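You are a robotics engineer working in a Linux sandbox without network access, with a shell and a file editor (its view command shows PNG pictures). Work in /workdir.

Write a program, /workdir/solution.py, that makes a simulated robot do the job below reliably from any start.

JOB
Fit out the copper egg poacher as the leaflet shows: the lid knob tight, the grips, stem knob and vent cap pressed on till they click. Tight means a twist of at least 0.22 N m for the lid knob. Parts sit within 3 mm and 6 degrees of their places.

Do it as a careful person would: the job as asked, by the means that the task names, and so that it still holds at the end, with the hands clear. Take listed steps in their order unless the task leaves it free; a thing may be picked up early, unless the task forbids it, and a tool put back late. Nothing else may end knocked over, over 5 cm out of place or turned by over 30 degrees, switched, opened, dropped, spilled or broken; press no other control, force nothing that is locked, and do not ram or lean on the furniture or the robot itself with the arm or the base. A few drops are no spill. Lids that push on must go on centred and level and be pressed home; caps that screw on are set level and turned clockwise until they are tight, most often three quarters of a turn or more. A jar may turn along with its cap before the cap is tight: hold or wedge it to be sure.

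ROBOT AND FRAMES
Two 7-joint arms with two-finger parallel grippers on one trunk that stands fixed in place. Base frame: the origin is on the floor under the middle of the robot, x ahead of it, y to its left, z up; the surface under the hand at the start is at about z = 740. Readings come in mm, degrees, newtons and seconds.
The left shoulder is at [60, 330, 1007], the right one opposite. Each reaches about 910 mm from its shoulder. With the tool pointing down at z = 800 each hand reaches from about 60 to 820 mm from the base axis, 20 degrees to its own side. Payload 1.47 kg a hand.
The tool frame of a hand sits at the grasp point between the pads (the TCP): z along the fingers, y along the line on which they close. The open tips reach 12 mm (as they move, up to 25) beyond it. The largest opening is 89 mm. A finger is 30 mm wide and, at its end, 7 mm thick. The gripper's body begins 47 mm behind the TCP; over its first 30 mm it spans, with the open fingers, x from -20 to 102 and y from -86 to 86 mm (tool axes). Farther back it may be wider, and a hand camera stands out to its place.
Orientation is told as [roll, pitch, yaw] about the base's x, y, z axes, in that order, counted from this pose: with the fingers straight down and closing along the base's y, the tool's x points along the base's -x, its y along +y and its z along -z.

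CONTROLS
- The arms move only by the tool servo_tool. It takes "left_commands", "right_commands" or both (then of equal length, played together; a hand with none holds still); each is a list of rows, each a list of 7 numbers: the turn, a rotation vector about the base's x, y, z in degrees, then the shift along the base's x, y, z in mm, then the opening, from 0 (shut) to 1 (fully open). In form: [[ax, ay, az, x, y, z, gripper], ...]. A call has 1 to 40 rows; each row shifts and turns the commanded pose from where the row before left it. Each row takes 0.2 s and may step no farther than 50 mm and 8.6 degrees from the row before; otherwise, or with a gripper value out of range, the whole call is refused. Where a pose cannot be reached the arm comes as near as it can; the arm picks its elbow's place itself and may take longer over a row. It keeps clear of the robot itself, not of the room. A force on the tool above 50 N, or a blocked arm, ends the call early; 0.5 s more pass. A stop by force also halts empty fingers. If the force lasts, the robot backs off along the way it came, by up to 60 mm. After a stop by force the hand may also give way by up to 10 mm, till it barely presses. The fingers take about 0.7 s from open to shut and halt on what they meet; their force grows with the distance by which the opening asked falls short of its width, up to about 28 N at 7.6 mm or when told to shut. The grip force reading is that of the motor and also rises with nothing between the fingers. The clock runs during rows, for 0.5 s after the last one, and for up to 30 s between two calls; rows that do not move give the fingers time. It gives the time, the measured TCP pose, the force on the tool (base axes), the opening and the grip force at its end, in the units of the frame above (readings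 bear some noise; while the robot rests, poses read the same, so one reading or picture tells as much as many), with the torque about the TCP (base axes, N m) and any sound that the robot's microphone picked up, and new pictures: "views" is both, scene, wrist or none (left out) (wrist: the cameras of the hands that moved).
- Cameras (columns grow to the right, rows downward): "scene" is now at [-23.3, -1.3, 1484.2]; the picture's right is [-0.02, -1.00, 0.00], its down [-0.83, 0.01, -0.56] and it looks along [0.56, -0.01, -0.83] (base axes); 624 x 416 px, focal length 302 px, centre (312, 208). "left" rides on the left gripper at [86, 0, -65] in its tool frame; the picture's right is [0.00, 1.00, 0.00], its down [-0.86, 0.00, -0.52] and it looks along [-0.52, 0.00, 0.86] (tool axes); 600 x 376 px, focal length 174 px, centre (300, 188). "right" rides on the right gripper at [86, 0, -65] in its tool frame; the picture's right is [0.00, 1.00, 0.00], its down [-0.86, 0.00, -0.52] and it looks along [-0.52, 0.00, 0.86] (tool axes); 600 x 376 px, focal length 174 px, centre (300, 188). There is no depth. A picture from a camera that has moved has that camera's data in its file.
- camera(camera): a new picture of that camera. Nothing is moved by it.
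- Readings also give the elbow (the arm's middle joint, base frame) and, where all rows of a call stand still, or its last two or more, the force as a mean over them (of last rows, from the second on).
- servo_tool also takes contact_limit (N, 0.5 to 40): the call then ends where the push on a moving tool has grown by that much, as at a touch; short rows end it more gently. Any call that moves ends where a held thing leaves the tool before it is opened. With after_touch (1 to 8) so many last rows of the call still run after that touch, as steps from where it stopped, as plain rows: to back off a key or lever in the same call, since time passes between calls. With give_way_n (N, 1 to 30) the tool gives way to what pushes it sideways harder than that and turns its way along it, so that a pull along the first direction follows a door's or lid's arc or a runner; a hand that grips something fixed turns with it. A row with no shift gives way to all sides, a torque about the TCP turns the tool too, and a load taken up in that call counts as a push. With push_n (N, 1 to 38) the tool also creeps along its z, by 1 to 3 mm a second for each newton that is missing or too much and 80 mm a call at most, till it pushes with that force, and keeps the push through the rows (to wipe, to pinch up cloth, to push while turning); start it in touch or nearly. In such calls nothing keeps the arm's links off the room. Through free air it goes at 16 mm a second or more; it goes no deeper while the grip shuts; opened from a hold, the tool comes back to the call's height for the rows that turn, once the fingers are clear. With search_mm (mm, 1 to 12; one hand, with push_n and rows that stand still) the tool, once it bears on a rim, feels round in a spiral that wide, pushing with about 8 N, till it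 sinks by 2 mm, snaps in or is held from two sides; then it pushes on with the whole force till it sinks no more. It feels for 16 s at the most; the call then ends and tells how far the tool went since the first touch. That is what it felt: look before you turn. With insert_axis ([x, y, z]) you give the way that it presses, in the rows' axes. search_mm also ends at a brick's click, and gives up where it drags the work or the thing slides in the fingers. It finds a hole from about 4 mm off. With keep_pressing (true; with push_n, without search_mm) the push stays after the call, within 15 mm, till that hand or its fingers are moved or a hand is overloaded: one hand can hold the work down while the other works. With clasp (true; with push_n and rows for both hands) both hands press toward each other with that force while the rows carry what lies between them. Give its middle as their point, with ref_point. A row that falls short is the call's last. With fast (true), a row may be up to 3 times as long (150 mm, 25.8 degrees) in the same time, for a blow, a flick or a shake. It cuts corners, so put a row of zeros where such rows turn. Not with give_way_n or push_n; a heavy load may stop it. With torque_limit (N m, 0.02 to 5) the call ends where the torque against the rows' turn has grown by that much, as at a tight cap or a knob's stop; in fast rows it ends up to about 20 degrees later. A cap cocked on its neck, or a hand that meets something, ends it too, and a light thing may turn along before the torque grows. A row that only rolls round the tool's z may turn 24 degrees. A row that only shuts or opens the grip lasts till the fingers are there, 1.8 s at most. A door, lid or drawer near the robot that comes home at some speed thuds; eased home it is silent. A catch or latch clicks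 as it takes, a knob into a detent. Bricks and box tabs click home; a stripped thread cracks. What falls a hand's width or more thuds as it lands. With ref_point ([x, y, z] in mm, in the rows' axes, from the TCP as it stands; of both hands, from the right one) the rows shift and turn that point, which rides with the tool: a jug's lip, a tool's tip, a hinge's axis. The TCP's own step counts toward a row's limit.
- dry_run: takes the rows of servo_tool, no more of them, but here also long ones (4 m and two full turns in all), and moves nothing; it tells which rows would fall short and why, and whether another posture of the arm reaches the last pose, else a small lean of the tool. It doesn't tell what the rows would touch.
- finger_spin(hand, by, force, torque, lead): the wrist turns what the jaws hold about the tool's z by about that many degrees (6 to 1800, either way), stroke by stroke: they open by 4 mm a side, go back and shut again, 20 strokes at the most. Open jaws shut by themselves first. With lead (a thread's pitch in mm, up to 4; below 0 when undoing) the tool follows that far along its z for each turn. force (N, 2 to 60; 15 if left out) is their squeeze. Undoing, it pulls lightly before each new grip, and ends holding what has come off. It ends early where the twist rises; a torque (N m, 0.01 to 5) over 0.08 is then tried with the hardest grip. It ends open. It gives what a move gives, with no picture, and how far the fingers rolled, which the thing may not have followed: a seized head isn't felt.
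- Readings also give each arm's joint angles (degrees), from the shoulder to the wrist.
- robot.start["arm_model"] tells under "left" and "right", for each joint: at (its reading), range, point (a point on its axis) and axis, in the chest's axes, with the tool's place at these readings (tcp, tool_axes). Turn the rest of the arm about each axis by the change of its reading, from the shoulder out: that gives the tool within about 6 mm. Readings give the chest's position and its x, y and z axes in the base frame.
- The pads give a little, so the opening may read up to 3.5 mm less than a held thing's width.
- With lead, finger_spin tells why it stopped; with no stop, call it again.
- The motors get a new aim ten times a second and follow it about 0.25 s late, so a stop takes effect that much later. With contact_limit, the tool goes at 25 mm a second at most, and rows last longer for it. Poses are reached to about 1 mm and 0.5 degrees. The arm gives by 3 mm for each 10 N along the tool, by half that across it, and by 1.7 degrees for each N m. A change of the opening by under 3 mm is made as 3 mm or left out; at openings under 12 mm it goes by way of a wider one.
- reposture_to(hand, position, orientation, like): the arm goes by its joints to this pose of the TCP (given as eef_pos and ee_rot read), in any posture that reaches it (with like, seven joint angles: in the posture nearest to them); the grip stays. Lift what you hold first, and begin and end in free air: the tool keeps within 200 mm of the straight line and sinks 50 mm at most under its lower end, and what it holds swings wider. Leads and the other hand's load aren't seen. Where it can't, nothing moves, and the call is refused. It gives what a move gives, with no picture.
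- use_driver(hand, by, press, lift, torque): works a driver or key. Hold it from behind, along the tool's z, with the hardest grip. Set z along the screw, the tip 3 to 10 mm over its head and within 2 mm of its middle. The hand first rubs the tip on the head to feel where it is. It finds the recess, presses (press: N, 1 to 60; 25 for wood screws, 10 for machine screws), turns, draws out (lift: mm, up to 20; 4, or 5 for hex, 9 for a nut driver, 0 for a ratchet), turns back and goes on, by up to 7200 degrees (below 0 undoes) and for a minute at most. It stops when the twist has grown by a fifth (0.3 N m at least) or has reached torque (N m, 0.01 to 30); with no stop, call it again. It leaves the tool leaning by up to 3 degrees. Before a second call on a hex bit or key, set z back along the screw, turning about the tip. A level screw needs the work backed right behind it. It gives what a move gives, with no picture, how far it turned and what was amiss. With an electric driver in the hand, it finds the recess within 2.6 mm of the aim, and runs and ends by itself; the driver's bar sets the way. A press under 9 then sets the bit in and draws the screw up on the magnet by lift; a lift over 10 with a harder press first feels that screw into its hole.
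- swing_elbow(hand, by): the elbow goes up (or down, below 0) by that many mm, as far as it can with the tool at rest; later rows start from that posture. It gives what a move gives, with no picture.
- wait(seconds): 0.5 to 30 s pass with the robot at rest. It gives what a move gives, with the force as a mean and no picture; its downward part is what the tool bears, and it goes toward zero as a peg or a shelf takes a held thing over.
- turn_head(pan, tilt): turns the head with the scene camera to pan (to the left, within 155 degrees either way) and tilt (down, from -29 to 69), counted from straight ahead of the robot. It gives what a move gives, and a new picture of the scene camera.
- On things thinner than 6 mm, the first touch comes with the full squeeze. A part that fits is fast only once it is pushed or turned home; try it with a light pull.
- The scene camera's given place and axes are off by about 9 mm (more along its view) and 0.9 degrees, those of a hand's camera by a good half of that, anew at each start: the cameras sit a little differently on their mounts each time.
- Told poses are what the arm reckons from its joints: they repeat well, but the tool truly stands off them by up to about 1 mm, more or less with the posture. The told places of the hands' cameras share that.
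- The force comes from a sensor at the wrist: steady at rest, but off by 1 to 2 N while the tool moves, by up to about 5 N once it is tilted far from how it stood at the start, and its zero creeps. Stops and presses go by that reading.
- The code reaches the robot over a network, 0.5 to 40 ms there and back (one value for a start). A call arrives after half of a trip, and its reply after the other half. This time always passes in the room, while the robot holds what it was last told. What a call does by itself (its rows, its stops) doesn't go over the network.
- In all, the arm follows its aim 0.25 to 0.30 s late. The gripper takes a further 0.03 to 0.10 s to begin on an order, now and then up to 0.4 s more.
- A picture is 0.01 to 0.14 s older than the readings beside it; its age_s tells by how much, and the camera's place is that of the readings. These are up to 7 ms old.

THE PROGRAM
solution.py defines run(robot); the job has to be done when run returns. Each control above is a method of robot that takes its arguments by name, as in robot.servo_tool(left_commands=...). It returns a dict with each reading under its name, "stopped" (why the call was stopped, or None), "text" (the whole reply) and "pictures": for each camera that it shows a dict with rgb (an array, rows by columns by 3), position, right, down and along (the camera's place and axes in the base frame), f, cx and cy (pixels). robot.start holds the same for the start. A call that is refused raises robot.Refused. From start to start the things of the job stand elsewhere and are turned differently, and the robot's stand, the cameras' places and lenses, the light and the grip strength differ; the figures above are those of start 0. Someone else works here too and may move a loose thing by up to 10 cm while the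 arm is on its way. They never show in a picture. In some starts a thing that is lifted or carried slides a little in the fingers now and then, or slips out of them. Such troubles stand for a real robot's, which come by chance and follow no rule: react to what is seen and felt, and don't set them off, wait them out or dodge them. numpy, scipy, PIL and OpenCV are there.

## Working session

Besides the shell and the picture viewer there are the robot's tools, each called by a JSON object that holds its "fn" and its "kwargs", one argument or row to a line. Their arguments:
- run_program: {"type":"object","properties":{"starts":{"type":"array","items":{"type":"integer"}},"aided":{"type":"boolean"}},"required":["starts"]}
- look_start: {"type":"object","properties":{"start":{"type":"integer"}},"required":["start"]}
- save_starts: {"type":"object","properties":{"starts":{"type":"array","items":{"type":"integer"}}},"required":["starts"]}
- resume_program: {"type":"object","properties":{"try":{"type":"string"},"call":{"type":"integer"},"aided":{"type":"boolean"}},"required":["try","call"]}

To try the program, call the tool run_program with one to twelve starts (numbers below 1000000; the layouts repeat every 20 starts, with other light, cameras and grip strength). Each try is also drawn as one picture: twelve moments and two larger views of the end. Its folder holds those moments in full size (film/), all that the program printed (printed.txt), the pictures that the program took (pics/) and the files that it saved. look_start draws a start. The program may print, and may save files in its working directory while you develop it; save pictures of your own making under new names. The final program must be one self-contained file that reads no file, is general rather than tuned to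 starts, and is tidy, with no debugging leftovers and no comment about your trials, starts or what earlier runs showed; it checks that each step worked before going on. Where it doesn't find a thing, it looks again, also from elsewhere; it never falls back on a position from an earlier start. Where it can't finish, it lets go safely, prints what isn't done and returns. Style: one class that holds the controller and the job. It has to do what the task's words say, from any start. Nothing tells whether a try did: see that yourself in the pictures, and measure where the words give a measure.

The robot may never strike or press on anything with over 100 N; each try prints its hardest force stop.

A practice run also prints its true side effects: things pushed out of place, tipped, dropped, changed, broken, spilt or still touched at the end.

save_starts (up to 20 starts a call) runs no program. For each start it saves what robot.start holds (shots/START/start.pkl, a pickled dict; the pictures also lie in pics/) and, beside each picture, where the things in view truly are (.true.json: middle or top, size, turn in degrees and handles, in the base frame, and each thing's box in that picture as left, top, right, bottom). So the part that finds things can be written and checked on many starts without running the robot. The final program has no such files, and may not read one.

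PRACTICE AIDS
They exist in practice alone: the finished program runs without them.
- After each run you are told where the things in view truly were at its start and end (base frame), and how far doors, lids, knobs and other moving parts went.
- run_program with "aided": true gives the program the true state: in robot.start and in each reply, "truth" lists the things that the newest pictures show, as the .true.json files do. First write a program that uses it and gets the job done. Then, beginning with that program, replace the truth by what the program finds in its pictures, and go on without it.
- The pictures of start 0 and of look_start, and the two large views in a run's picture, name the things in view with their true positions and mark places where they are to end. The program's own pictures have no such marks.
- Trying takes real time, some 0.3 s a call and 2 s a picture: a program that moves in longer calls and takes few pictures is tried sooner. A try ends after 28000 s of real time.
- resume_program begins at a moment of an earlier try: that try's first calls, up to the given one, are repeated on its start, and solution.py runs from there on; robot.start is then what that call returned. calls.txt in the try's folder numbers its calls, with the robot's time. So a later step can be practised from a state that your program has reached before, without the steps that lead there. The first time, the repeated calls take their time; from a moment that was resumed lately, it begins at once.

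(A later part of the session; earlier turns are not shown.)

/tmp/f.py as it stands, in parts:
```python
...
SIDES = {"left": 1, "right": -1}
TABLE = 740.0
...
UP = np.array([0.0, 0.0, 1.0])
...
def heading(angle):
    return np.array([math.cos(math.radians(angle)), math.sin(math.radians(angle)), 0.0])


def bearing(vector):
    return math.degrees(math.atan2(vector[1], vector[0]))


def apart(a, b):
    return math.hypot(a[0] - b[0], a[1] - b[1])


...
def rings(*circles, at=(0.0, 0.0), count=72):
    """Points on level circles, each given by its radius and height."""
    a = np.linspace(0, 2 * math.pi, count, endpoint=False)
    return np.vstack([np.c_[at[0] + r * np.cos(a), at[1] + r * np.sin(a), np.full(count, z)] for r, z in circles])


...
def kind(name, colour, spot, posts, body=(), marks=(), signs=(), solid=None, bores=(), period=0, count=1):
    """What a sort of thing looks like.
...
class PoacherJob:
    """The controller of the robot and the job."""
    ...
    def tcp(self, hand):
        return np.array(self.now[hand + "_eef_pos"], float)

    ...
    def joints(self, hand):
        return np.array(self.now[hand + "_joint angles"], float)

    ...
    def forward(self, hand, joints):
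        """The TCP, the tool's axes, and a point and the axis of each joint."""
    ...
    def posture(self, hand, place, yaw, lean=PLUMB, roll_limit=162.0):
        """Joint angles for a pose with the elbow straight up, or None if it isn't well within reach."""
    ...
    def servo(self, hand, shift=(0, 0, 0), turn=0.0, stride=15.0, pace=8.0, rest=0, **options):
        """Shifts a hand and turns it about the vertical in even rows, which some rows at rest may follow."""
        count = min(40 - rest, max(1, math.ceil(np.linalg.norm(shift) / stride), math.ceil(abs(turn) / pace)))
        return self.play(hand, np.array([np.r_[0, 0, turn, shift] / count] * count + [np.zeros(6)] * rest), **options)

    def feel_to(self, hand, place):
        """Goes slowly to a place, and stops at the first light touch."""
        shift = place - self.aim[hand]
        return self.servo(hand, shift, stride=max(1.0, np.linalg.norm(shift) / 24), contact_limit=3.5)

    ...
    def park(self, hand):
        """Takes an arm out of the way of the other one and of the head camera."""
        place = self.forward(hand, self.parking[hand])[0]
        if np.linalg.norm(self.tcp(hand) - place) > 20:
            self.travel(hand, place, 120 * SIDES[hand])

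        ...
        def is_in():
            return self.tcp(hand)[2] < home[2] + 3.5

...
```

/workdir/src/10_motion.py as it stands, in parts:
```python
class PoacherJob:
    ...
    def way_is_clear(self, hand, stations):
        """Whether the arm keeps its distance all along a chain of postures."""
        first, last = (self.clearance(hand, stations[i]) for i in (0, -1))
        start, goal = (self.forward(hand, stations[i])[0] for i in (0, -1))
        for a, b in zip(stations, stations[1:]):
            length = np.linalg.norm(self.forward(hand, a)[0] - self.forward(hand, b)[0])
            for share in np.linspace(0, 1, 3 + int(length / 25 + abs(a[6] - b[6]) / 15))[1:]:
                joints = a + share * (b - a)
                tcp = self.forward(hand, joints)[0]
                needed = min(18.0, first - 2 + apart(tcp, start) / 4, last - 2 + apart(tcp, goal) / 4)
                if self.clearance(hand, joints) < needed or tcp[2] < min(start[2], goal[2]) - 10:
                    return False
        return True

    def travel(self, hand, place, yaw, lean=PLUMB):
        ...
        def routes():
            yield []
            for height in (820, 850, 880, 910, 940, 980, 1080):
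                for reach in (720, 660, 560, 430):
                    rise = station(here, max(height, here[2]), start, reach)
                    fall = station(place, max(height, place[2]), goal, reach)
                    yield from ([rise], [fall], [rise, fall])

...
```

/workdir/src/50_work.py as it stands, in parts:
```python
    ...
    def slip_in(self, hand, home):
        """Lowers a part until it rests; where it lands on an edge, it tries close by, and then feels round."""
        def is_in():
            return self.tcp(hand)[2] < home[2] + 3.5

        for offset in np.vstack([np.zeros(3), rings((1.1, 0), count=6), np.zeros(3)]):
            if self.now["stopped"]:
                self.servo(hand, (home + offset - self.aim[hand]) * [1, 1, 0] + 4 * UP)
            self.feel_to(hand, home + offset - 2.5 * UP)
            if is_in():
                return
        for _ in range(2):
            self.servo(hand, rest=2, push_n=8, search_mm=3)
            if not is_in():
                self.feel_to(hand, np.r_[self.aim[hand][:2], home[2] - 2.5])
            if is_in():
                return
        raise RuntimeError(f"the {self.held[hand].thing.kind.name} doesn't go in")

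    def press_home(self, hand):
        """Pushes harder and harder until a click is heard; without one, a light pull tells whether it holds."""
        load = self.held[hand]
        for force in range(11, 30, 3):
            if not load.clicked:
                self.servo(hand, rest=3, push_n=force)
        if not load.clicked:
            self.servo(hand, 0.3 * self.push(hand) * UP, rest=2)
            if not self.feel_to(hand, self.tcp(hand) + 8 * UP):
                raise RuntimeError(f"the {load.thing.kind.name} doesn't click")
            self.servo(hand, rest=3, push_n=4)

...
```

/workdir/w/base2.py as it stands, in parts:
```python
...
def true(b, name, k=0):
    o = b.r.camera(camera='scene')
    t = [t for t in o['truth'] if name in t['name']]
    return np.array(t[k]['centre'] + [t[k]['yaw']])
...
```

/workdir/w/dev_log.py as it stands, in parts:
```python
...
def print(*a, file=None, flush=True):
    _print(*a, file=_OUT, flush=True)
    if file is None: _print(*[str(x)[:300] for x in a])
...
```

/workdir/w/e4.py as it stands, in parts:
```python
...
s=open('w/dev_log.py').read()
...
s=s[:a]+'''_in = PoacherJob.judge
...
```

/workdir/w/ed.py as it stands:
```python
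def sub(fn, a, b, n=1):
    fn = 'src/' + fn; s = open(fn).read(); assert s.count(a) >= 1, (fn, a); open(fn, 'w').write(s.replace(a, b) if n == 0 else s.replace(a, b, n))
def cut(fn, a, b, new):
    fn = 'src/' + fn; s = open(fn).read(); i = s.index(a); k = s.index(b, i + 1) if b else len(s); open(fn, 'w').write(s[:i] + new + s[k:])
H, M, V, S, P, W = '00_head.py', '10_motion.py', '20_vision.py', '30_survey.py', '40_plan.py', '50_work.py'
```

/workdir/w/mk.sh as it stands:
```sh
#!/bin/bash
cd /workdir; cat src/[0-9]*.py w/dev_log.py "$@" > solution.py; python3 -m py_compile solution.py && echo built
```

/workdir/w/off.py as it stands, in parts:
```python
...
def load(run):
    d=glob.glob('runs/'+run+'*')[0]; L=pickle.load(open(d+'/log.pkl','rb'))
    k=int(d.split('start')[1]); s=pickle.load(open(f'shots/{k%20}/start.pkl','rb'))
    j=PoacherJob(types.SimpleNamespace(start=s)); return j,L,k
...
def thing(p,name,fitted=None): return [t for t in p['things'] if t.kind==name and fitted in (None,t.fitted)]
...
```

```bash
cd /workdir; cat > w/first.py <<'E'
import pickle,glob,json,numpy as np
np.set_printoptions(suppress=True,precision=0,linewidth=200)
src=''.join(open(f).read() for f in sorted(glob.glob('src/[0-9]*.py')))
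exec(src)
class R:
    Refused=KeyError
    def __init__(s,st): s.start=st; s.log=[]
def mk(n):
    st=pickle.load(open(f'shots/{n}/start.pkl','rb'))
    j=PoacherJob(R(st)); j.now=dict(st); j.legs=[]
    def swing(h,q):
        a=j.joints(h); zs=[j.forward(h,a+s*(q-a))[0][2] for s in np.linspace(0,1,21)]
        j.legs.append((h[0],round(min(zs[0],zs[-1])-min(zs)),round(min(zs))))
        j.now[h+'_joint angles']=q; j.now[h+'_eef_pos']=j.forward(h,q)[0]
    j.swing=swing
    return j
if __name__=='__main__':
  for n in sorted(map(int,[p.split('/')[1] for p in glob.glob('shots/*/start.pkl')])):
    j=mk(n); s=' '.join(f"{h[0]} {j.tcp(h)} {j.joints(h)}" for h in SIDES); err=''
    pan=[t for t in json.load(open(f'shots/{n}/pics/000_scene.true.json')) if t['name']=='copper pan'] if 0 else ''
    try:
        for h in SIDES: j.park(h)
    except RuntimeError as e: err=str(e)
    if err or len(j.legs)>2 or max(l[1] for l in j.legs)>3: print(n,s,j.legs,err)
E
python3 w/first.py; head -c 600 shots/1000/pics/000_scene.true.json
```

```text
203 l [ 376.  107. 1092.] [  60.  -19.  -21.  114.   -7.   84. -138.] r [ 589. -304. 1007.] [ -61.   37.   84.   96.  -37.   82. -152.] [('l', 0, 1077)] there is no clear way for the right hand
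1068 l [ 376.  108. 1102.] [  60.  -19.  -20.  112.   -6.   85. -139.] r [ 552. -254.  997.] [ -65.   31.   89.  105.  -32.   77. -148.] [('l', 0, 1077)] there is no clear way for the right hand
{"time_s": 0.0, "things": [{"name": "copper pan", "centre": [486.0, -44.0, 773.0], "size": [246.0, 181.0, 66.0], "yaw": -90.0, "tilt": 0, "foot_top_z": [740.0, 806.0], "box": [272, 171, 342, 220]}, {"name": "cup rack", "centre": [617.0, 385.0, 752.0], "size": [167.0, 167.0, 24.0], "yaw": 114.0, "tilt": 0, "foot_top_z": [740.0, 764.0], "box": [173, 164, 218, 197]}, {"name": "egg cup", "centre": [386.0, 163.0, 761.0], "size": [56.0, 56.0, 42.0], "yaw": 164.0, "tilt": 0, "foot_top_z": [740.0, 782.0], "box": [239, 217, 256, 233]}, {"name": "egg cup", "centre": [457.0, 321.0, 761.0], "size": [56.0,
```

```bash
cd /workdir; cat > /tmp/t.py <<'E'
import sys; sys.path.insert(0,'w')
from first import *
for n in (203,1068):
    j=mk(n); h='right'; a=j.joints(h); here=j.tcp(h); sh=j.arms[h].point[0]
    def dip(q):
        zs=[j.forward(h,a+s*(q-a))[0][2] for s in np.linspace(0,1,21)]; return round(min(zs[0],zs[-1])-min(zs))
    print(n,'direct',dip(j.parking[h]))
    for z in (1007,1080,1150,1220):
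        out=[]
        for reach in (720,560,430,300):
            az=bearing(here-sh); spot=sh+np.clip(apart(here,sh),230,reach)*heading(az)
            q=j.posture(h,np.r_[spot[:2],z],az+180)
            out.append(None if q is None else dip(np.r_[q[:6],a[6]]))
        print(z,out)
import collections
J=np.array([[mk(n).joints(h) for h in SIDES] for n in range(1000,1080)])
print(J.min(0),J.max(0))
P=np.array([[mk(n).tcp(h) for h in SIDES] for n in range(1000,1080)])
print(P.min(0),P.max(0))
E
python3 /tmp/t.py
```

```text
203 direct 40
1007 [72, 72, 75, 65]
1080 [45, 45, 49, 44]
1150 [23, 23, 30, 29]
1220 [None, None, 15, 17]
1068 direct 49
1007 [69, 69, 74, 72]
1080 [42, 42, 49, 51]
1150 [22, 22, 29, 34]
1220 [4, 4, 13, 20]
[[ -62.  -52.  -52.   87.  -33.   67. -161.]
 [-100.  -51.  -88.  102.  -40.   68. -162.]] [[ 85.   8.  24. 128.   1.  96. 123.]
 [112.  31.  89. 128.  28. 100. 159.]]
[[ 283.    3.  995.]
 [ 354. -477.  996.]] [[ 501.  663. 1106.]
 [ 567.  -76. 1105.]]
```

```bash
cd /workdir; cat > /tmp/t.py <<'E'
import glob,re,numpy as np
np.set_printoptions(suppress=True,precision=1,linewidth=200)
def vec(s): return np.array([float(x) for x in s.split()])
for d in sorted(glob.glob('runs/049*')+glob.glob('runs/051*')+glob.glob('runs/053*')):
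    L=open(d+'/say.txt').read().splitlines(); n=0; pan=None; cur=None
    for l in L:
        m=re.search(r'poacher \[(.*?)\] d \[(.*?)\]',l)
        if m:
            p=vec(m[1])
            if cur and cur.get('done'):
                r=(cur['tcp'][:2]-cur['pan'][:2]); r/=np.linalg.norm(r); t=np.array([-r[1],r[0]])
                if cur['ev']: print(d[5:],'grip',n,cur['hand'],'at',cur['tcp'][:2],'in',cur['in'][:2],'rad/tan %.1f %.1f'%(cur['in'][:2]@r,cur['in'][:2]@t),cur['ev'],'pan d',vec(m[2])[[0,1,3]])
                cur=None
            pan=p
        m=re.search(r'took side grip (\w+)',l)
        if m: cur=dict(hand=m[1],pan=pan,ev=[])
        if cur:
            m=re.search(r'SEARCH \[(.*?)\]',l)
            if m: cur['ev'].append('S'+str(vec(m[1])))
            m=re.search(r'PECKS (\d+)',l)
            if m: cur['ev'].append('P'+m[1])
            m=re.search(r' in \[(.*?)\]',l)
            if m and 'stopped' not in l: cur['in']=vec(m[1])
            m=re.search(r'pressed \[(.*?)\]',l)
            if m: cur['tcp']=vec(m[1]); cur['done']=1; n+=1
            if l.startswith('setback'):
                if cur['ev']: print(d[5:],'grip',n+1,'FAIL',cur['ev'],l)
                cur=None
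E
python3 /tmp/t.py
```

```text
049_start120 grip 1 left at [486.   67.7] in [ 0.  -1.9] rad/tan -1.9 -0.1 ['S[ 0.4 -1.4 -6.7]'] pan d [-0.8 -1.1 -0.9]
049_start120 grip 2 right at [ 488.2 -154.9] in [2.5 3.1] rad/tan -3.0 2.5 ['S[ 2.6  2.7 -5.6]'] pan d [-0.8  2.6  2.1]
049_start121 grip 1 FAIL ['S[ 2.4  2.3 -2.2]', 'S[ 2.4  1.9 -0.3]'] setback: the side grip doesn't go in
049_start121 grip 2 FAIL ['S[ 1.9  2.  -0.4]', 'S[ 2.3  3.8 -0.2]'] setback: the side grip doesn't go in
049_start122 grip 2 left at [582.7 176. ] in [-2.2 -2.2] rad/tan -2.4 -1.9 ['S[-2.4 -2.4 -6.6]'] pan d [-2.4  1.6 -0.9]
049_start124 grip 1 left at [422.6 200.7] in [-1.3 -1.3] rad/tan -1.1 1.5 ['S[-0.9 -1.2 -6.8]'] pan d [-0.6 -0.5 -0. ]
049_start125 grip 1 right at [404.4 -51.3] in [-1.1 -0.8] rad/tan -0.8 1.1 ['S[-1.7 -0.6 -5.6]'] pan d [-1.6 -1.  -0.4]
049_start125 grip 2 right at [ 402.6 -276.8] in [1.1 0.5] rad/tan -0.5 1.1 ['S[ 0.2  0.3 -6.1]'] pan d [-1.7  0.9  2.3]
049_start126 grip 1 right at [478.2 -69.1] in [1.9 3.3] rad/tan -3.4 1.7 ['S[ 1.6  2.9 -5.8]'] pan d [0.1 3.4 1.7]
049_start126 grip 2 right at [497.7 156.7] in [1.1 0.8] rad/tan 0.9 -1.0 ['S[ 0.9  1.4 -5.2]'] pan d [-0.9  1.3 -1.7]
049_start127 grip 1 left at [519.   23.9] in [ 0.8 -0.7] rad/tan -0.7 -0.8 ['S[ 0.6 -0.4 -6.8]'] pan d [-2.  -0.1 -2.1]
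049_start127 grip 2 right at [ 513.1 -204.6] in [ 1.3 -2.5] rad/tan 2.4 1.3 ['S[ 1.  -2.8 -5.3]'] pan d [ 2.8 -2.1 -0.5]
049_start130 grip 1 right at [400.5 -84.2] in [ 1.8 -2.3] rad/tan 2.3 1.8 ['S[ 1.7 -2.4 -5.8]'] pan d [ 0.7 -1.9  0.9]
051_start131 grip 2 right at [409.3  36.4] in [1.1 0.2] rad/tan 0.2 -1.1 ['S[ 0.7  0.2 -6.2]'] pan d [ 1.   0.8 -0. ]
051_start137 grip 1 FAIL ['S[-1.9 -1.9 -0.1]', 'S[ 2.9  1.4 -0.6]'] setback: the side grip doesn't go in
051_start139 grip 1 left at [416.2 193.1] in [1.5 0.5] rad/tan 0.6 -1.5 ['S[ 1.4  0.2 -6. ]'] pan d [-4.3 -0.2 -3.3]
051_start139 grip 2 right at [408.  -29.3] in [1.  2.3] rad/tan -2.3 0.9 ['S[ 1.1  2.3 -5.7]'] pan d [0.4 3.5 1.4]
053_start201 grip 2 left at [561.3  93. ] in [-0.8 -0.4] rad/tan -0.4 0.8 ['P5'] pan d [-0.8 -0.4 -0.4]
053_start202 grip 1 FAIL ['S[ 1.7  1.3 -0.4]', 'S[ 2.6  1.6 -0.1]', 'P10'] setback: the side grip doesn't go in
053_start204 grip 2 right at [452.9 -21.3] in [-0.2  1. ] rad/tan -1.0 -0.1 ['P4'] pan d [-0.6  1.6  0.8]
053_start206 grip 2 FAIL ['S[ 1.8  0.6 -0.4]', 'S[ 0.1  0.  -0.1]', 'P10'] setback: the side grip doesn't go in
053_start206 grip 2 FAIL ['S[-3.7 -1.3 -7. ]', 'S[ 1.6 -1.9  0. ]', 'P10'] setback: the side grip doesn't go in
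053_start206 grip 2 left at [492.9 150. ] in [-1.4 -1.2] rad/tan -1.4 1.3 ['P6'] pan d [-1.9 -0.  -1.3]
053_start207 grip 2 right at [ 519.  -202.8] in [ 0.7 -0.1] rad/tan 0.1 0.7 ['P2'] pan d [-0.4  0.3  1.4]
```

```bash
cd /workdir; sed -n 48,60p runs/053_start206/calls.txt | cut -c1-300; ls runs/053_start206; grep -h -A1 "took" runs/053*/say.txt | grep -E "took|  in " | paste - - | grep " in " | sed -E 's/.*took ([a-z ]+) (left|right).* in (\[[^]]*\]).*/\1 \2 \3/' | sort | awk '{print}' | head -120 | column -c 200
```

```text
48 100.6 s camera
49 105.3 s servo_tool
50 106.6 s servo_tool
51 108.0 s servo_tool
52 109.3 s servo_tool
53 110.7 s servo_tool
54 112.0 s servo_tool
55 113.2 s servo_tool
56 117.5 s reposture_to
57 117.5 s camera
58 121.9 s reposture_to
59 121.9 s camera
60 127.1 s reposture_to
calls.txt
film
film.png
log.pkl
pics
printed.txt
say.txt
solution.py
states.pklbash: column: command not found
```

```bash
cd /workdir; cat > /tmp/t.py <<'E'
import glob,re,numpy as np,collections
np.set_printoptions(suppress=True,precision=2,linewidth=200)
def vec(s): return np.array([float(x) for x in s.split()])
D=collections.defaultdict(list)
for d in sorted(glob.glob('runs/049*')+glob.glob('runs/051*')+glob.glob('runs/053*')):
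    L=open(d+'/say.txt').read().splitlines(); pan=None
    for a,b in zip(L,L[1:]):
        m=re.search(r'poacher \[(.*?)\] d',a)
        if m: pan=vec(m[1])
        m=re.search(r'took ([a-z ]+) (left|right)',a); k=re.search(r'   in \[(.*?)\]',b)
        if m and k:
            r=pan[:2]-[60,330*(1 if m[2]=='left' else -1)]; R=np.linalg.norm(r); r/=R; t=np.array([-r[1],r[0]])
            e=vec(k[1]); D[m[1],m[2]].append((e[:2]@r,e[:2]@t,e[2]))
for k,v in sorted(D.items()):
    v=np.array(v); print(k,len(v),v.mean(0),v.std(0))
E
python3 /tmp/t.py
```

```text
('collar', 'left') 4 [0.27 0.13 0.2 ] [0.08 0.21 0.12]
('collar', 'right') 17 [0.29 0.05 0.27] [0.2  0.27 0.22]
('egg cup', 'left') 98 [0.25 0.08 0.36] [0.31 0.27 0.19]
('egg cup', 'right') 10 [0.11 0.07 0.4 ] [0.26 0.22 0.2 ]
('lid', 'left') 2 [ 0.08 -0.06 -0.05] [0.04 0.19 0.15]
('lid', 'right') 26 [ 0.01 -0.18  0.12] [0.26 0.25 0.48]
('lid knob', 'left') 4 [ 0.13 -0.01  3.83] [0.21 0.13 0.13]
('lid knob', 'right') 20 [-0.12 -0.02  3.91] [0.31 0.25 0.3 ]
('rack', 'left') 25 [ 0.38  0.14 -0.02] [0.25 0.21 0.16]
('rack', 'right') 1 [ 0.41 -0.49  0.  ] [0. 0. 0.]
('side grip', 'left') 17 [ 0.26 -0.08  1.4 ] [0.25 0.23 0.33]
('side grip', 'right') 19 [ 0.2  -0.06  1.48] [0.28 0.25 0.73]
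('stem knob', 'left') 11 [0.25 0.06 1.05] [0.3  0.23 0.33]
('stem knob', 'right') 5 [0.04 0.03 1.2 ] [0.15 0.18 0.14]
('vent cap', 'left') 5 [ 0.4  -0.1   0.84] [0.12 0.13 0.14]
('vent cap', 'right') 17 [0.17 0.06 1.08] [0.23 0.24 0.9 ]
```

```bash
cd /workdir; cat > /tmp/e.py <<'E'
exec(open('w/ed.py').read())
cut(W,'''        for offset in np.vstack([np.zeros(3), rings((1.1, 0), count=6), np.zeros(3)]):''','''    def press_home''','''        for offset in np.vstack([np.zeros(3), rings((1.1, 0), count=6), rings((2.1, 0), count=12), np.zeros(3)]):
            if self.now["stopped"]:
                self.servo(hand, (home + offset - self.aim[hand]) * [1, 1, 0] + 4 * UP)
            self.feel_to(hand, home + offset - 2.5 * UP)
            if is_in():
                return
        self.servo(hand, rest=2, push_n=8, search_mm=4)
        if not is_in():
            self.feel_to(hand, np.r_[self.aim[hand][:2], home[2] - 2.5])
        if not is_in():
            raise RuntimeError(f"the {self.held[hand].thing.kind.name} doesn't go in")

''')
sub(M,'''        start, goal = (self.forward(hand, stations[i])[0] for i in (0, -1))
''','''        start, goal = (self.forward(hand, stations[i])[0] for i in (0, -1))
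        floor = np.clip(TABLE + 200, *(min(start[2], goal[2]) - sag for sag in (35, 10)))
''')
sub(M,'''or tcp[2] < min(start[2], goal[2]) - 10:''','''or tcp[2] < floor:''')
sub(M,'(820, 850, 880, 910, 940, 980, 1080)','(820, 850, 880, 910, 940, 980, 1080, 1160)')
open('src/35_hunt.py','a').write('\n')
E
python3 /tmp/e.py; python3 w/first.py; w/mk.sh
```

```text
203 l [ 376.  107. 1092.] [  60.  -19.  -21.  114.   -7.   84. -138.] r [ 589. -304. 1007.] [ -61.   37.   84.   96.  -37.   82. -152.] [('l', 0, 1077), ('r', 21, 987), ('r', 0, 1077)] 
1068 l [ 376.  108. 1102.] [  60.  -19.  -20.  112.   -6.   85. -139.] r [ 552. -254.  997.] [ -65.   31.   89.  105.  -32.   77. -148.] [('l', 0, 1077), ('r', 19, 977), ('r', 0, 1077)] 
built
```

{"fn": "run_program", "kwargs": {
  "starts": [203,1068,206,210,211,212,213,214,215,216,217,218]
}}

```text
start 203: the program ran to its end; ended at 1131 s after 543 calls; force stops 0; side effects: none; picture: runs/059_start203/film.png
truly, at the start (base frame, mm): copper pan middle [475.0, 31.0, 773.0], turned -169.0 degrees; cup rack middle [531.0, 399.0, 752.0], turned 78.0 degrees; egg cup middle [490.0, 555.0, 761.0], turned -37.0 degrees; egg cup middle [309.0, 297.0, 761.0], turned 13.0 degrees; egg cup middle [291.0, 403.0, 761.0], turned 97.0 degrees; egg cup middle [384.0, 212.0, 761.0], turned 23.0 degrees; copper lid middle [495.0, -298.0, 762.0], turned 50.0 degrees; brass knob collar middle [316.0, -270.0, 744.0], turned 96.0 degrees; side grip middle [295.0, 84.0, 747.0], turned -28.0 degrees; side grip middle [285.0, -12.0, 747.0], turned -173.0 degrees; stem knob middle [376.0, 324.0, 747.0], turned 152.0 degrees; lid knob middle [298.0, -349.0, 753.0], turned -95.0 degrees; vent cap middle [588.0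, -141.0, 747.0], turned 58.0 degrees
truly, at the end (base frame, mm): copper pan middle [477.0, 33.0, 773.0], turned -171.0 degrees; cup rack middle [477.0, 34.0, 794.0], turned 9.0 degrees; egg cup middle [449.0, -5.0, 782.0], turned -125.0 degrees; egg cup middle [516.0, 6.0, 782.0], turned -36.0 degrees; egg cup middle [506.0, 73.0, 782.0], turned 53.0 degrees; egg cup middle [439.0, 62.0, 782.0], turned 145.0 degrees; copper lid middle [477.0, 33.0, 822.0], turned -171.0 degrees; brass knob collar middle [477.0, 33.0, 828.0], turned 136.0 degrees; side grip middle [587.0, 51.0, 802.0], turned 9.0 degrees; side grip middle [366.0, 15.0, 802.0], turned 9.0 degrees; stem knob middle [477.0, 34.0, 805.0], turned 102.0 degrees; lid knob middle [477.0, 33.0, 846.0], turned -72.0 degrees; stitched buffing mop middle [430.0, -740.0, 1111.0], turned -150.0 degrees
setback: the side grip slipped out of the left hand
setback: the left hand missed the egg cup
the poacher is fitted out
cpu 117

start 1068: the program ran to its end; ended at 951 s after 429 calls; force stops 0; side effects: none; picture: runs/059_start1068/film.png
truly, at the start (base frame, mm): copper pan middle [410.0, -32.0, 773.0], turned -90.0 degrees; cup rack middle [510.0, 211.0, 752.0], turned -85.0 degrees; egg cup middle [330.0, 258.0, 761.0], turned -53.0 degrees; egg cup middle [441.0, 438.0, 761.0], turned -145.0 degrees; egg cup middle [313.0, 355.0, 761.0], turned -81.0 degrees; egg cup middle [260.0, 148.0, 761.0], turned 39.0 degrees; copper lid middle [525.0, -339.0, 762.0], turned 73.0 degrees; brass knob collar middle [249.0, 20.0, 744.0], turned -74.0 degrees; side grip middle [555.0, 7.0, 747.0], turned 94.0 degrees; side grip middle [240.0, -49.0, 747.0], turned -99.0 degrees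; stem knob middle [221.0, 287.0, 747.0], turned -139.0 degrees; lid knob middle [341.0, -355.0, 753.0], turned -125.0 degrees; vent cap middle [277.0, -205.0, 747.0], turned -174.0 degrees; leaflet middle [734.0, 14.0, 873.0], turned -95.0 degrees
truly, at the end (base frame, mm): copper pan middle [409.0, -30.0, 773.0], turned -91.0 degrees; cup rack middle [409.0, -30.0, 794.0], turned -91.0 degrees; egg cup middle [443.0, -65.0, 782.0], turned -45.0 degrees; egg cup middle [376.0, 5.0, 782.0], turned 134.0 degrees; egg cup middle [375.0, -64.0, 782.0], turned -136.0 degrees; egg cup middle [444.0, 3.0, 782.0], turned 44.0 degrees; copper lid middle [409.0, -29.0, 822.0], turned -89.0 degrees; brass knob collar middle [409.0, -29.0, 828.0], turned -103.0 degrees; side grip middle [411.0, 82.0, 802.0], turned 90.0 degrees; side grip middle [407.0, -142.0, 802.0], turned -91.0 degrees; stem knob middle [409.0, -30.0, 805.0], turned -170.0 degrees; lid knob middle [409.0, -29.0, 846.0], turned -80.0 degrees; vent cap middle [410.0, -71.0, 831.0], turned -173.0 degrees
the poacher is fitted out
cpu 89

start 206: the program ran to its end; ended at 840 s after 385 calls; force stops 0; side effects: none; picture: runs/059_start206/film.png
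truly, at the start (base frame, mm): copper pan middle [487.0, 40.0, 773.0], turned 84.0 degrees; cup rack middle [665.0, 324.0, 752.0], turned -178.0 degrees; egg cup middle [422.0, 279.0, 761.0], turned -145.0 degrees; egg cup middle [403.0, 374.0, 761.0], turned -65.0 degrees; egg cup middle [315.0, 306.0, 761.0], turned -1.0 degrees; egg cup middle [319.0, 173.0, 761.0], turned 120.0 degrees; copper lid middle [505.0, -270.0, 762.0], turned -10.0 degrees; brass knob collar middle [290.0, -225.0, 744.0], turned -129.0 degrees; side grip middle [331.0, 51.0, 747.0], turned 151.0 degrees; side grip middle [285.0, -112.0, 747.0], turned -60.0 degrees; stem knob middle [334.0, 463.0, 747.0], turned -106.0 degrees; lid knob middle [339.0, -319.0, 753.0], turned 54.0 degrees; vent cap middle [284.0, -442.0, 747.0], turned 107.0 degrees; leaflet middle [744.0, -67.0, 873.0], turned -90.0 degrees
truly, at the end (base frame, mm): copper pan middle [487.0, 42.0, 773.0], turned 83.0 degrees; cup rack middle [487.0, 42.0, 794.0], turned 173.0 degrees; egg cup middle [449.0, 13.0, 782.0], turned -143.0 degrees; egg cup middle [526.0, 72.0, 782.0], turned 39.0 degrees; egg cup middle [517.0, 4.0, 782.0], turned -51.0 degrees; egg cup middle [458.0, 80.0, 782.0], turned 127.0 degrees; copper lid middle [488.0, 43.0, 822.0], turned -97.0 degrees; brass knob collar middle [488.0, 42.0, 828.0], turned -106.0 degrees; side grip middle [500.0, 153.0, 802.0], turned 84.0 degrees; side grip middle [473.0, -69.0, 802.0], turned -97.0 degrees; stem knob middle [487.0, 42.0, 805.0], turned -173.0 degrees; lid knob middle [488.0, 43.0, 846.0], turned 63.0 degrees
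the poacher is fitted out
cpu 77

start 210: the program ran to its end; ended at 1130 s after 540 calls; force stops 0; side effects: none; picture: runs/059_start210/film.png
truly, at the start (base frame, mm): copper pan middle [401.0, 31.0, 773.0], turned -92.0 degrees; cup rack middle [509.0, 451.0, 752.0], turned 82.0 degrees; egg cup middle [243.0, 115.0, 761.0], turned 155.0 degrees; egg cup middle [341.0, 368.0, 761.0], turned 140.0 degrees; egg cup middle [557.0, 283.0, 761.0], turned -78.0 degrees; egg cup middle [322.0, 238.0, 761.0], turned -79.0 degrees; copper lid middle [530.0, -343.0, 762.0], turned -44.0 degrees; brass knob collar middle [464.0, -136.0, 744.0], turned 179.0 degrees; side grip middle [243.0, 342.0, 747.0], turned 64.0 degrees; side grip middle [336.0, -414.0, 747.0], turned -16.0 degrees; stem knob middle [552.0, 134.0, 747.0], turned -172.0 degrees; lid knob middle [236.0, -216.0, 753.0], turned -174.0 degrees; vent cap middle [211.0, -323.0, 747.0], turned -19.0 degrees; leaflet middle [742.0, 26.0, 873.0], turned -92.0 degrees
truly, at the end (base frame, mm): copper pan middle [402.0, 33.0, 773.0], turned -93.0 degrees; copper lid middle [402.0, 33.0, 822.0], turned -92.0 degrees; brass knob collar middle [402.0, 33.0, 828.0], turned -154.0 degrees; side grip middle [407.0, 145.0, 802.0], turned 88.0 degrees; side grip middle [396.0, -79.0, 802.0], turned 87.0 degrees; lid knob middle [402.0, 33.0, 846.0], turned -161.0 degrees; vent cap middle [401.0, -9.0, 831.0], turned 9.0 degrees
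setback: the right hand can't get a look at [245. 344. 755.]
setback: there is no clear way for the left hand
the poacher is fitted out
cpu 120

start 211: the program ran to its end; ended at 954 s after 438 calls; force stops 0; side effects: none; picture: runs/059_start211/film.png
truly, at the start (base frame, mm): copper pan middle [406.0, -80.0, 773.0], turned -92.0 degrees; cup rack middle [478.0, 219.0, 752.0], turned -98.0 degrees; egg cup middle [249.0, -116.0, 761.0], turned 82.0 degrees; egg cup middle [282.0, 205.0, 761.0], turned 12.0 degrees; egg cup middle [308.0, 359.0, 761.0], turned 111.0 degrees; egg cup middle [322.0, 110.0, 761.0], turned 64.0 degrees; copper lid middle [586.0, -416.0, 762.0], turned 75.0 degrees; brass knob collar middle [363.0, -264.0, 744.0], turned 13.0 degrees; side grip middle [263.0, 16.0, 747.0], turned -78.0 degrees; side grip middle [553.0, -195.0, 747.0], turned 1.0 degrees; stem knob middle [213.0, 290.0, 747.0], turned -175.0 degrees; lid knob middle [258.0, -187.0, 753.0], turned -83.0 degrees; vent cap middle [395.0, -383.0, 747.0], turned 84.0 degrees; leaflet middle [701.0, 18.0, 873.0], turned -90.0 degrees
truly, at the end (base frame, mm): copper pan middle [405.0, -79.0, 773.0], turned -92.0 degrees; cup rack middle [406.0, -79.0, 794.0], turned -92.0 degrees; egg cup middle [370.0, -112.0, 782.0], turned -137.0 degrees; egg cup middle [438.0, -114.0, 782.0], turned -47.0 degrees; egg cup middle [441.0, -46.0, 782.0], turned 43.0 degrees; egg cup middle [373.0, -44.0, 782.0], turned 133.0 degrees; copper lid middle [406.0, -79.0, 822.0], turned -92.0 degrees; brass knob collar middle [405.0, -79.0, 828.0], turned 42.0 degrees; side grip middle [401.0, -191.0, 802.0], turned -93.0 degrees; side grip middle [409.0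, 33.0, 802.0], turned 89.0 degrees; stem knob middle [406.0, -79.0, 805.0], turned 153.0 degrees; lid knob middle [406.0, -79.0, 846.0], turned -98.0 degrees; vent cap middle [404.0, -121.0, 831.0], turned 143.0 degrees
the poacher is fitted out
cpu 85

start 212: the program ran to its end; ended at 1133 s after 529 calls; force stops 0; side effects: none; picture: runs/059_start212/film.png
truly, at the start (base frame, mm): copper pan middle [465.0, 30.0, 773.0], turned -90.0 degrees; cup rack middle [588.0, 306.0, 752.0], turned -97.0 degrees; egg cup middle [390.0, 545.0, 761.0], turned 141.0 degrees; egg cup middle [419.0, 232.0, 761.0], turned 8.0 degrees; egg cup middle [308.0, 423.0, 761.0], turned -58.0 degrees; egg cup middle [606.0, 87.0, 761.0], turned -60.0 degrees; copper lid middle [524.0, -301.0, 762.0], turned -78.0 degrees; brass knob collar middle [405.0, -459.0, 744.0], turned 154.0 degrees; side grip middle [324.0, 12.0, 747.0], turned 97.0 degrees; side grip middle [280.0, -190.0, 747.0], turned 153.0 degrees; stem knob middle [394.0, 395.0, 747.0], turned 56.0 degrees; lid knob middle [300.0, -51.0, 753.0], turned 177.0 degrees; vent cap middle [340.0, -190.0, 747.0], turned 166.0 degrees
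truly, at the end (base frame, mm): copper pan middle [463.0, 30.0, 773.0], turned -93.0 degrees; copper lid middle [464.0, 31.0, 822.0], turned -93.0 degrees; brass knob collar middle [464.0, 31.0, 828.0], turned -148.0 degrees; side grip middle [469.0, 142.0, 802.0], turned 88.0 degrees; side grip middle [458.0, -82.0, 802.0], turned 87.0 degrees; lid knob middle [464.0, 31.0, 846.0], turned -171.0 degrees; vent cap middle [462.0, -11.0, 831.0], turned -167.0 degrees
setback: the left hand missed the rack
setback: the egg cup doesn't go in
the poacher is fitted out
cpu 113

start 213: the program ran to its end; ended at 1200 s after 564 calls; force stops 0; side effects: none; picture: runs/059_start213/film.png
truly, at the start (base frame, mm): copper pan middle [565.0, -20.0, 773.0], turned -90.0 degrees; cup rack middle [723.0, 330.0, 752.0], turned 164.0 degrees; egg cup middle [398.0, 159.0, 761.0], turned -12.0 degrees; egg cup middle [519.0, 339.0, 761.0], turned -1.0 degrees; egg cup middle [423.0, 420.0, 761.0], turned 15.0 degrees; egg cup middle [560.0, 178.0, 761.0], turned 46.0 degrees; copper lid middle [576.0, -376.0, 762.0], turned -89.0 degrees; brass knob collar middle [467.0, -199.0, 744.0], turned -91.0 degrees; side grip middle [369.0, -38.0, 747.0], turned -174.0 degrees; side grip middle [403.0, 32.0, 747.0], turned 68.0 degrees; stem knob middle [459.0, 229.0, 747.0], turned -137.0 degrees; lid knob middle [436.0, -33.0, 753.0], turned -78.0 degrees; vent cap middle [545.0, -183.0, 747.0], turned -148.0 degrees
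truly, at the end (base frame, mm): copper pan middle [563.0, -21.0, 773.0], turned -90.0 degrees; cup rack middle [564.0, -21.0, 794.0], turned 91.0 degrees; egg cup middle [530.0, -55.0, 782.0], turned -134.0 degrees; egg cup middle [529.0, 13.0, 782.0], turned 135.0 degrees; egg cup middle [598.0, -55.0, 782.0], turned -44.0 degrees; egg cup middle [598.0, 13.0, 782.0], turned 46.0 degrees; copper lid middle [564.0, -21.0, 822.0], turned -90.0 degrees; brass knob collar middle [564.0, -21.0, 828.0], turned -62.0 degrees; side grip middle [563.0, 91.0, 802.0], turned -89.0 degrees; side grip middle [564.0, -133.0, 802.0], turned 89.0 degrees; stem knob middle [564.0, -21.0, 805.0], turned -167.0 degrees; lid knob middle [564.0, -21.0, 846.0], turned -93.0 degrees
setback: the side grip slipped out of the left hand
setback: the lid slipped out of the right hand
setback: the lid slipped out of the right hand
the poacher is fitted out
cpu 128

start 214: the program ran to its end; ended at 1008 s after 472 calls; force stops 0; side effects: none; picture: runs/059_start214/film.png
truly, at the start (base frame, mm): copper pan middle [639.0, 96.0, 773.0], turned -94.0 degrees; cup rack middle [701.0, 373.0, 752.0], turned -73.0 degrees; egg cup middle [446.0, 328.0, 761.0], turned -12.0 degrees; egg cup middle [542.0, 448.0, 761.0], turned -22.0 degrees; egg cup middle [559.0, 619.0, 761.0], turned -46.0 degrees; egg cup middle [534.0, 307.0, 761.0], turned 61.0 degrees; copper lid middle [670.0, -204.0, 762.0], turned 37.0 degrees; brass knob collar middle [495.0, -84.0, 744.0], turned -50.0 degrees; side grip middle [417.0, 112.0, 747.0], turned -174.0 degrees; side grip middle [496.0, 156.0, 747.0], turned -3.0 degrees; stem knob middle [445.0, 220.0, 747.0], turned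 -51.0 degrees; lid knob middle [494.0, -163.0, 753.0], turned 66.0 degrees; vent cap middle [585.0, -378.0, 747.0], turned 5.0 degrees
truly, at the end (base frame, mm): copper pan middle [601.0, 59.0, 773.0], turned -95.0 degrees; copper lid middle [602.0, 59.0, 822.0], turned -95.0 degrees; brass knob collar middle [602.0, 59.0, 828.0], turned -25.0 degrees; side grip middle [610.0, 170.0, 802.0], turned -93.0 degrees; side grip middle [592.0, -53.0, 802.0], turned -95.0 degrees; lid knob middle [602.0, 59.0, 846.0], turned 75.0 degrees; stitched buffing mop middle [580.0, -640.0, 1111.0], turned -150.0 degrees
the poacher is fitted out
cpu 94

start 215: the program ran to its end; ended at 1040 s after 493 calls; force stops 0; side effects: none; picture: runs/059_start215/film.png
truly, at the start (base frame, mm): copper pan middle [415.0, -20.0, 773.0], turned -90.0 degrees; cup rack middle [563.0, 240.0, 752.0], turned 119.0 degrees; egg cup middle [241.0, 207.0, 761.0], turned 102.0 degrees; egg cup middle [371.0, 426.0, 761.0], turned 112.0 degrees; egg cup middle [265.0, 21.0, 761.0], turned -85.0 degrees; egg cup middle [369.0, 319.0, 761.0], turned -141.0 degrees; copper lid middle [452.0, -362.0, 762.0], turned -107.0 degrees; brass knob collar middle [286.0, -172.0, 744.0], turned -93.0 degrees; side grip middle [545.0, 29.0, 747.0], turned -171.0 degrees; side grip middle [274.0, 113.0, 747.0], turned 92.0 degrees; stem knob middle [461.0, 469.0, 747.0], turned 139.0 degrees; lid knob middle [263.0, -284.0, 753.0], turned 93.0 degrees; vent cap middle [212.0, -232.0, 747.0], turned -78.0 degrees; leaflet middle [684.0, -101.0, 873.0], turned -90.0 degrees
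truly, at the end (base frame, mm): copper pan middle [418.0, -24.0, 773.0], turned -94.0 degrees; copper lid middle [417.0, -23.0, 822.0], turned -94.0 degrees; brass knob collar middle [416.0, -24.0, 828.0], turned -98.0 degrees; side grip middle [409.0, -136.0, 802.0], turned 85.0 degrees; side grip middle [426.0, 88.0, 802.0], turned 86.0 degrees; lid knob middle [417.0, -23.0, 846.0], turned 103.0 degrees; vent cap middle [413.0, -65.0, 831.0], turned -82.0 degrees
the poacher is fitted out
cpu 91

start 216: the program ran to its end; ended at 1066 s after 505 calls; force stops 0; side effects: none; picture: runs/059_start216/film.png
truly, at the start (base frame, mm): copper pan middle [440.0, 103.0, 773.0], turned 177.0 degrees; cup rack middle [597.0, 336.0, 752.0], turned -61.0 degrees; egg cup middle [362.0, 376.0, 761.0], turned -65.0 degrees; egg cup middle [256.0, 484.0, 761.0], turned -141.0 degrees; egg cup middle [426.0, 628.0, 761.0], turned 0.0 degrees; egg cup middle [418.0, 267.0, 761.0], turned 19.0 degrees; copper lid middle [473.0, -199.0, 762.0], turned 34.0 degrees; brass knob collar middle [255.0, 42.0, 744.0], turned -119.0 degrees; side grip middle [270.0, 179.0, 747.0], turned -26.0 degrees; side grip middle [255.0, -45.0, 747.0], turned 35.0 degrees; stem knob middle [526.0, 520.0, 747.0], turned 81.0 degrees; lid knob middle [223.0, -273.0, 753.0], turned -54.0 degrees; vent cap middle [280.0, -184.0, 747.0], turned -17.0 degrees; leaflet middle [744.0, -24.0, 873.0], turned -91.0 degrees
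truly, at the end (base frame, mm): copper pan middle [443.0, 98.0, 773.0], turned 174.0 degrees; copper lid middle [443.0, 98.0, 822.0], turned 174.0 degrees; brass knob collar middle [443.0, 98.0, 828.0], turned -95.0 degrees; side grip middle [555.0, 86.0, 802.0], turned -7.0 degrees; side grip middle [332.0, 110.0, 802.0], turned -6.0 degrees; lid knob middle [443.0, 98.0, 846.0], turned -18.0 degrees; vent cap middle [401.0, 102.0, 831.0], turned 8.0 degrees; stitched buffing mop middle [380.0, -690.0, 1111.0], turned -150.0 degrees
setback: the lid slid in the right hand
the poacher is fitted out
cpu 106

start 217: the program ran to its end; ended at 903 s after 419 calls; force stops 0; side effects: none; picture: runs/059_start217/film.png
truly, at the start (base frame, mm): copper pan middle [515.0, 30.0, 773.0], turned -90.0 degrees; cup rack middle [621.0, 296.0, 752.0], turned -74.0 degrees; egg cup middle [353.0, 174.0, 761.0], turned -16.0 degrees; egg cup middle [403.0, 347.0, 761.0], turned 148.0 degrees; egg cup middle [595.0, 485.0, 761.0], turned -154.0 degrees; egg cup middle [463.0, 243.0, 761.0], turned 51.0 degrees; copper lid middle [568.0, -258.0, 762.0], turned -70.0 degrees; brass knob collar middle [385.0, -199.0, 744.0], turned 84.0 degrees; side grip middle [372.0, 48.0, 747.0], turned -135.0 degrees; side grip middle [345.0, -53.0, 747.0], turned -168.0 degrees; stem knob middle [475.0, 550.0, 747.0], turned 166.0 degrees; lid knob middle [351.0, -326.0, 753.0], turned -142.0 degrees; vent cap middle [308.0, -210.0, 747.0], turned -12.0 degrees
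truly, at the end (base frame, mm): copper pan middle [512.0, 30.0, 773.0], turned -90.0 degrees; cup rack middle [512.0, 31.0, 794.0], turned -89.0 degrees; egg cup middle [547.0, -2.0, 782.0], turned -44.0 degrees; egg cup middle [478.0, 65.0, 782.0], turned 135.0 degrees; egg cup middle [479.0, -4.0, 782.0], turned -135.0 degrees; egg cup middle [546.0, 65.0, 782.0], turned 46.0 degrees; copper lid middle [513.0, 30.0, 822.0], turned -89.0 degrees; brass knob collar middle [513.0, 29.0, 828.0], turned 114.0 degrees; side grip middle [513.0, -82.0, 802.0], turned -91.0 degrees; side grip middle [511.0, 142.0, 802.0], turned -88.0 degrees; stem knob middle [512.0, 31.0, 805.0], turned 106.0 degrees; lid knob middle [513.0, 30.0, 846.0], turned -128.0 degrees; vent cap middle [514.0, -12.0, 831.0], turned -10.0 degrees
the poacher is fitted out
cpu 85

start 218: the program ran to its end; ended at 1041 s after 487 calls; force stops 0; side effects: none; picture: runs/059_start218/film.png
truly, at the start (base frame, mm): copper pan middle [421.0, 23.0, 773.0], turned -90.0 degrees; cup rack middle [518.0, 298.0, 752.0], turned -175.0 degrees; egg cup middle [312.0, 461.0, 761.0], turned 160.0 degrees; egg cup middle [291.0, 350.0, 761.0], turned 29.0 degrees; egg cup middle [518.0, 480.0, 761.0], turned 103.0 degrees; egg cup middle [368.0, 238.0, 761.0], turned 48.0 degrees; copper lid middle [533.0, -329.0, 762.0], turned -41.0 degrees; brass knob collar middle [312.0, -157.0, 744.0], turned -168.0 degrees; side grip middle [273.0, 142.0, 747.0], turned 161.0 degrees; side grip middle [284.0, 32.0, 747.0], turned 14.0 degrees; stem knob middle [237.0, 254.0, 747.0], turned -98.0 degrees; lid knob middle [285.0, -279.0, 753.0], turned 94.0 degrees; vent cap middle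 [339.0, -330.0, 747.0], turned 72.0 degrees; leaflet middle [744.0, 84.0, 873.0], turned -96.0 degrees
truly, at the end (base frame, mm): copper pan middle [422.0, 24.0, 773.0], turned -92.0 degrees; copper lid middle [422.0, 25.0, 822.0], turned -92.0 degrees; brass knob collar middle [422.0, 25.0, 828.0], turned -169.0 degrees; side grip middle [418.0, -88.0, 802.0], turned 88.0 degrees; side grip middle [426.0, 136.0, 802.0], turned 89.0 degrees; lid knob middle [422.0, 25.0, 846.0], turned 134.0 degrees; vent cap middle [420.0, -17.0, 831.0], turned 129.0 degrees; stitched buffing mop middle [580.0, -740.0, 1111.0], turned 170.0 degrees
setback: the right hand missed the lid knob
setback: the left hand can't get a look at [ 286. -344.  766.]
the poacher is fitted out
cpu 104
```

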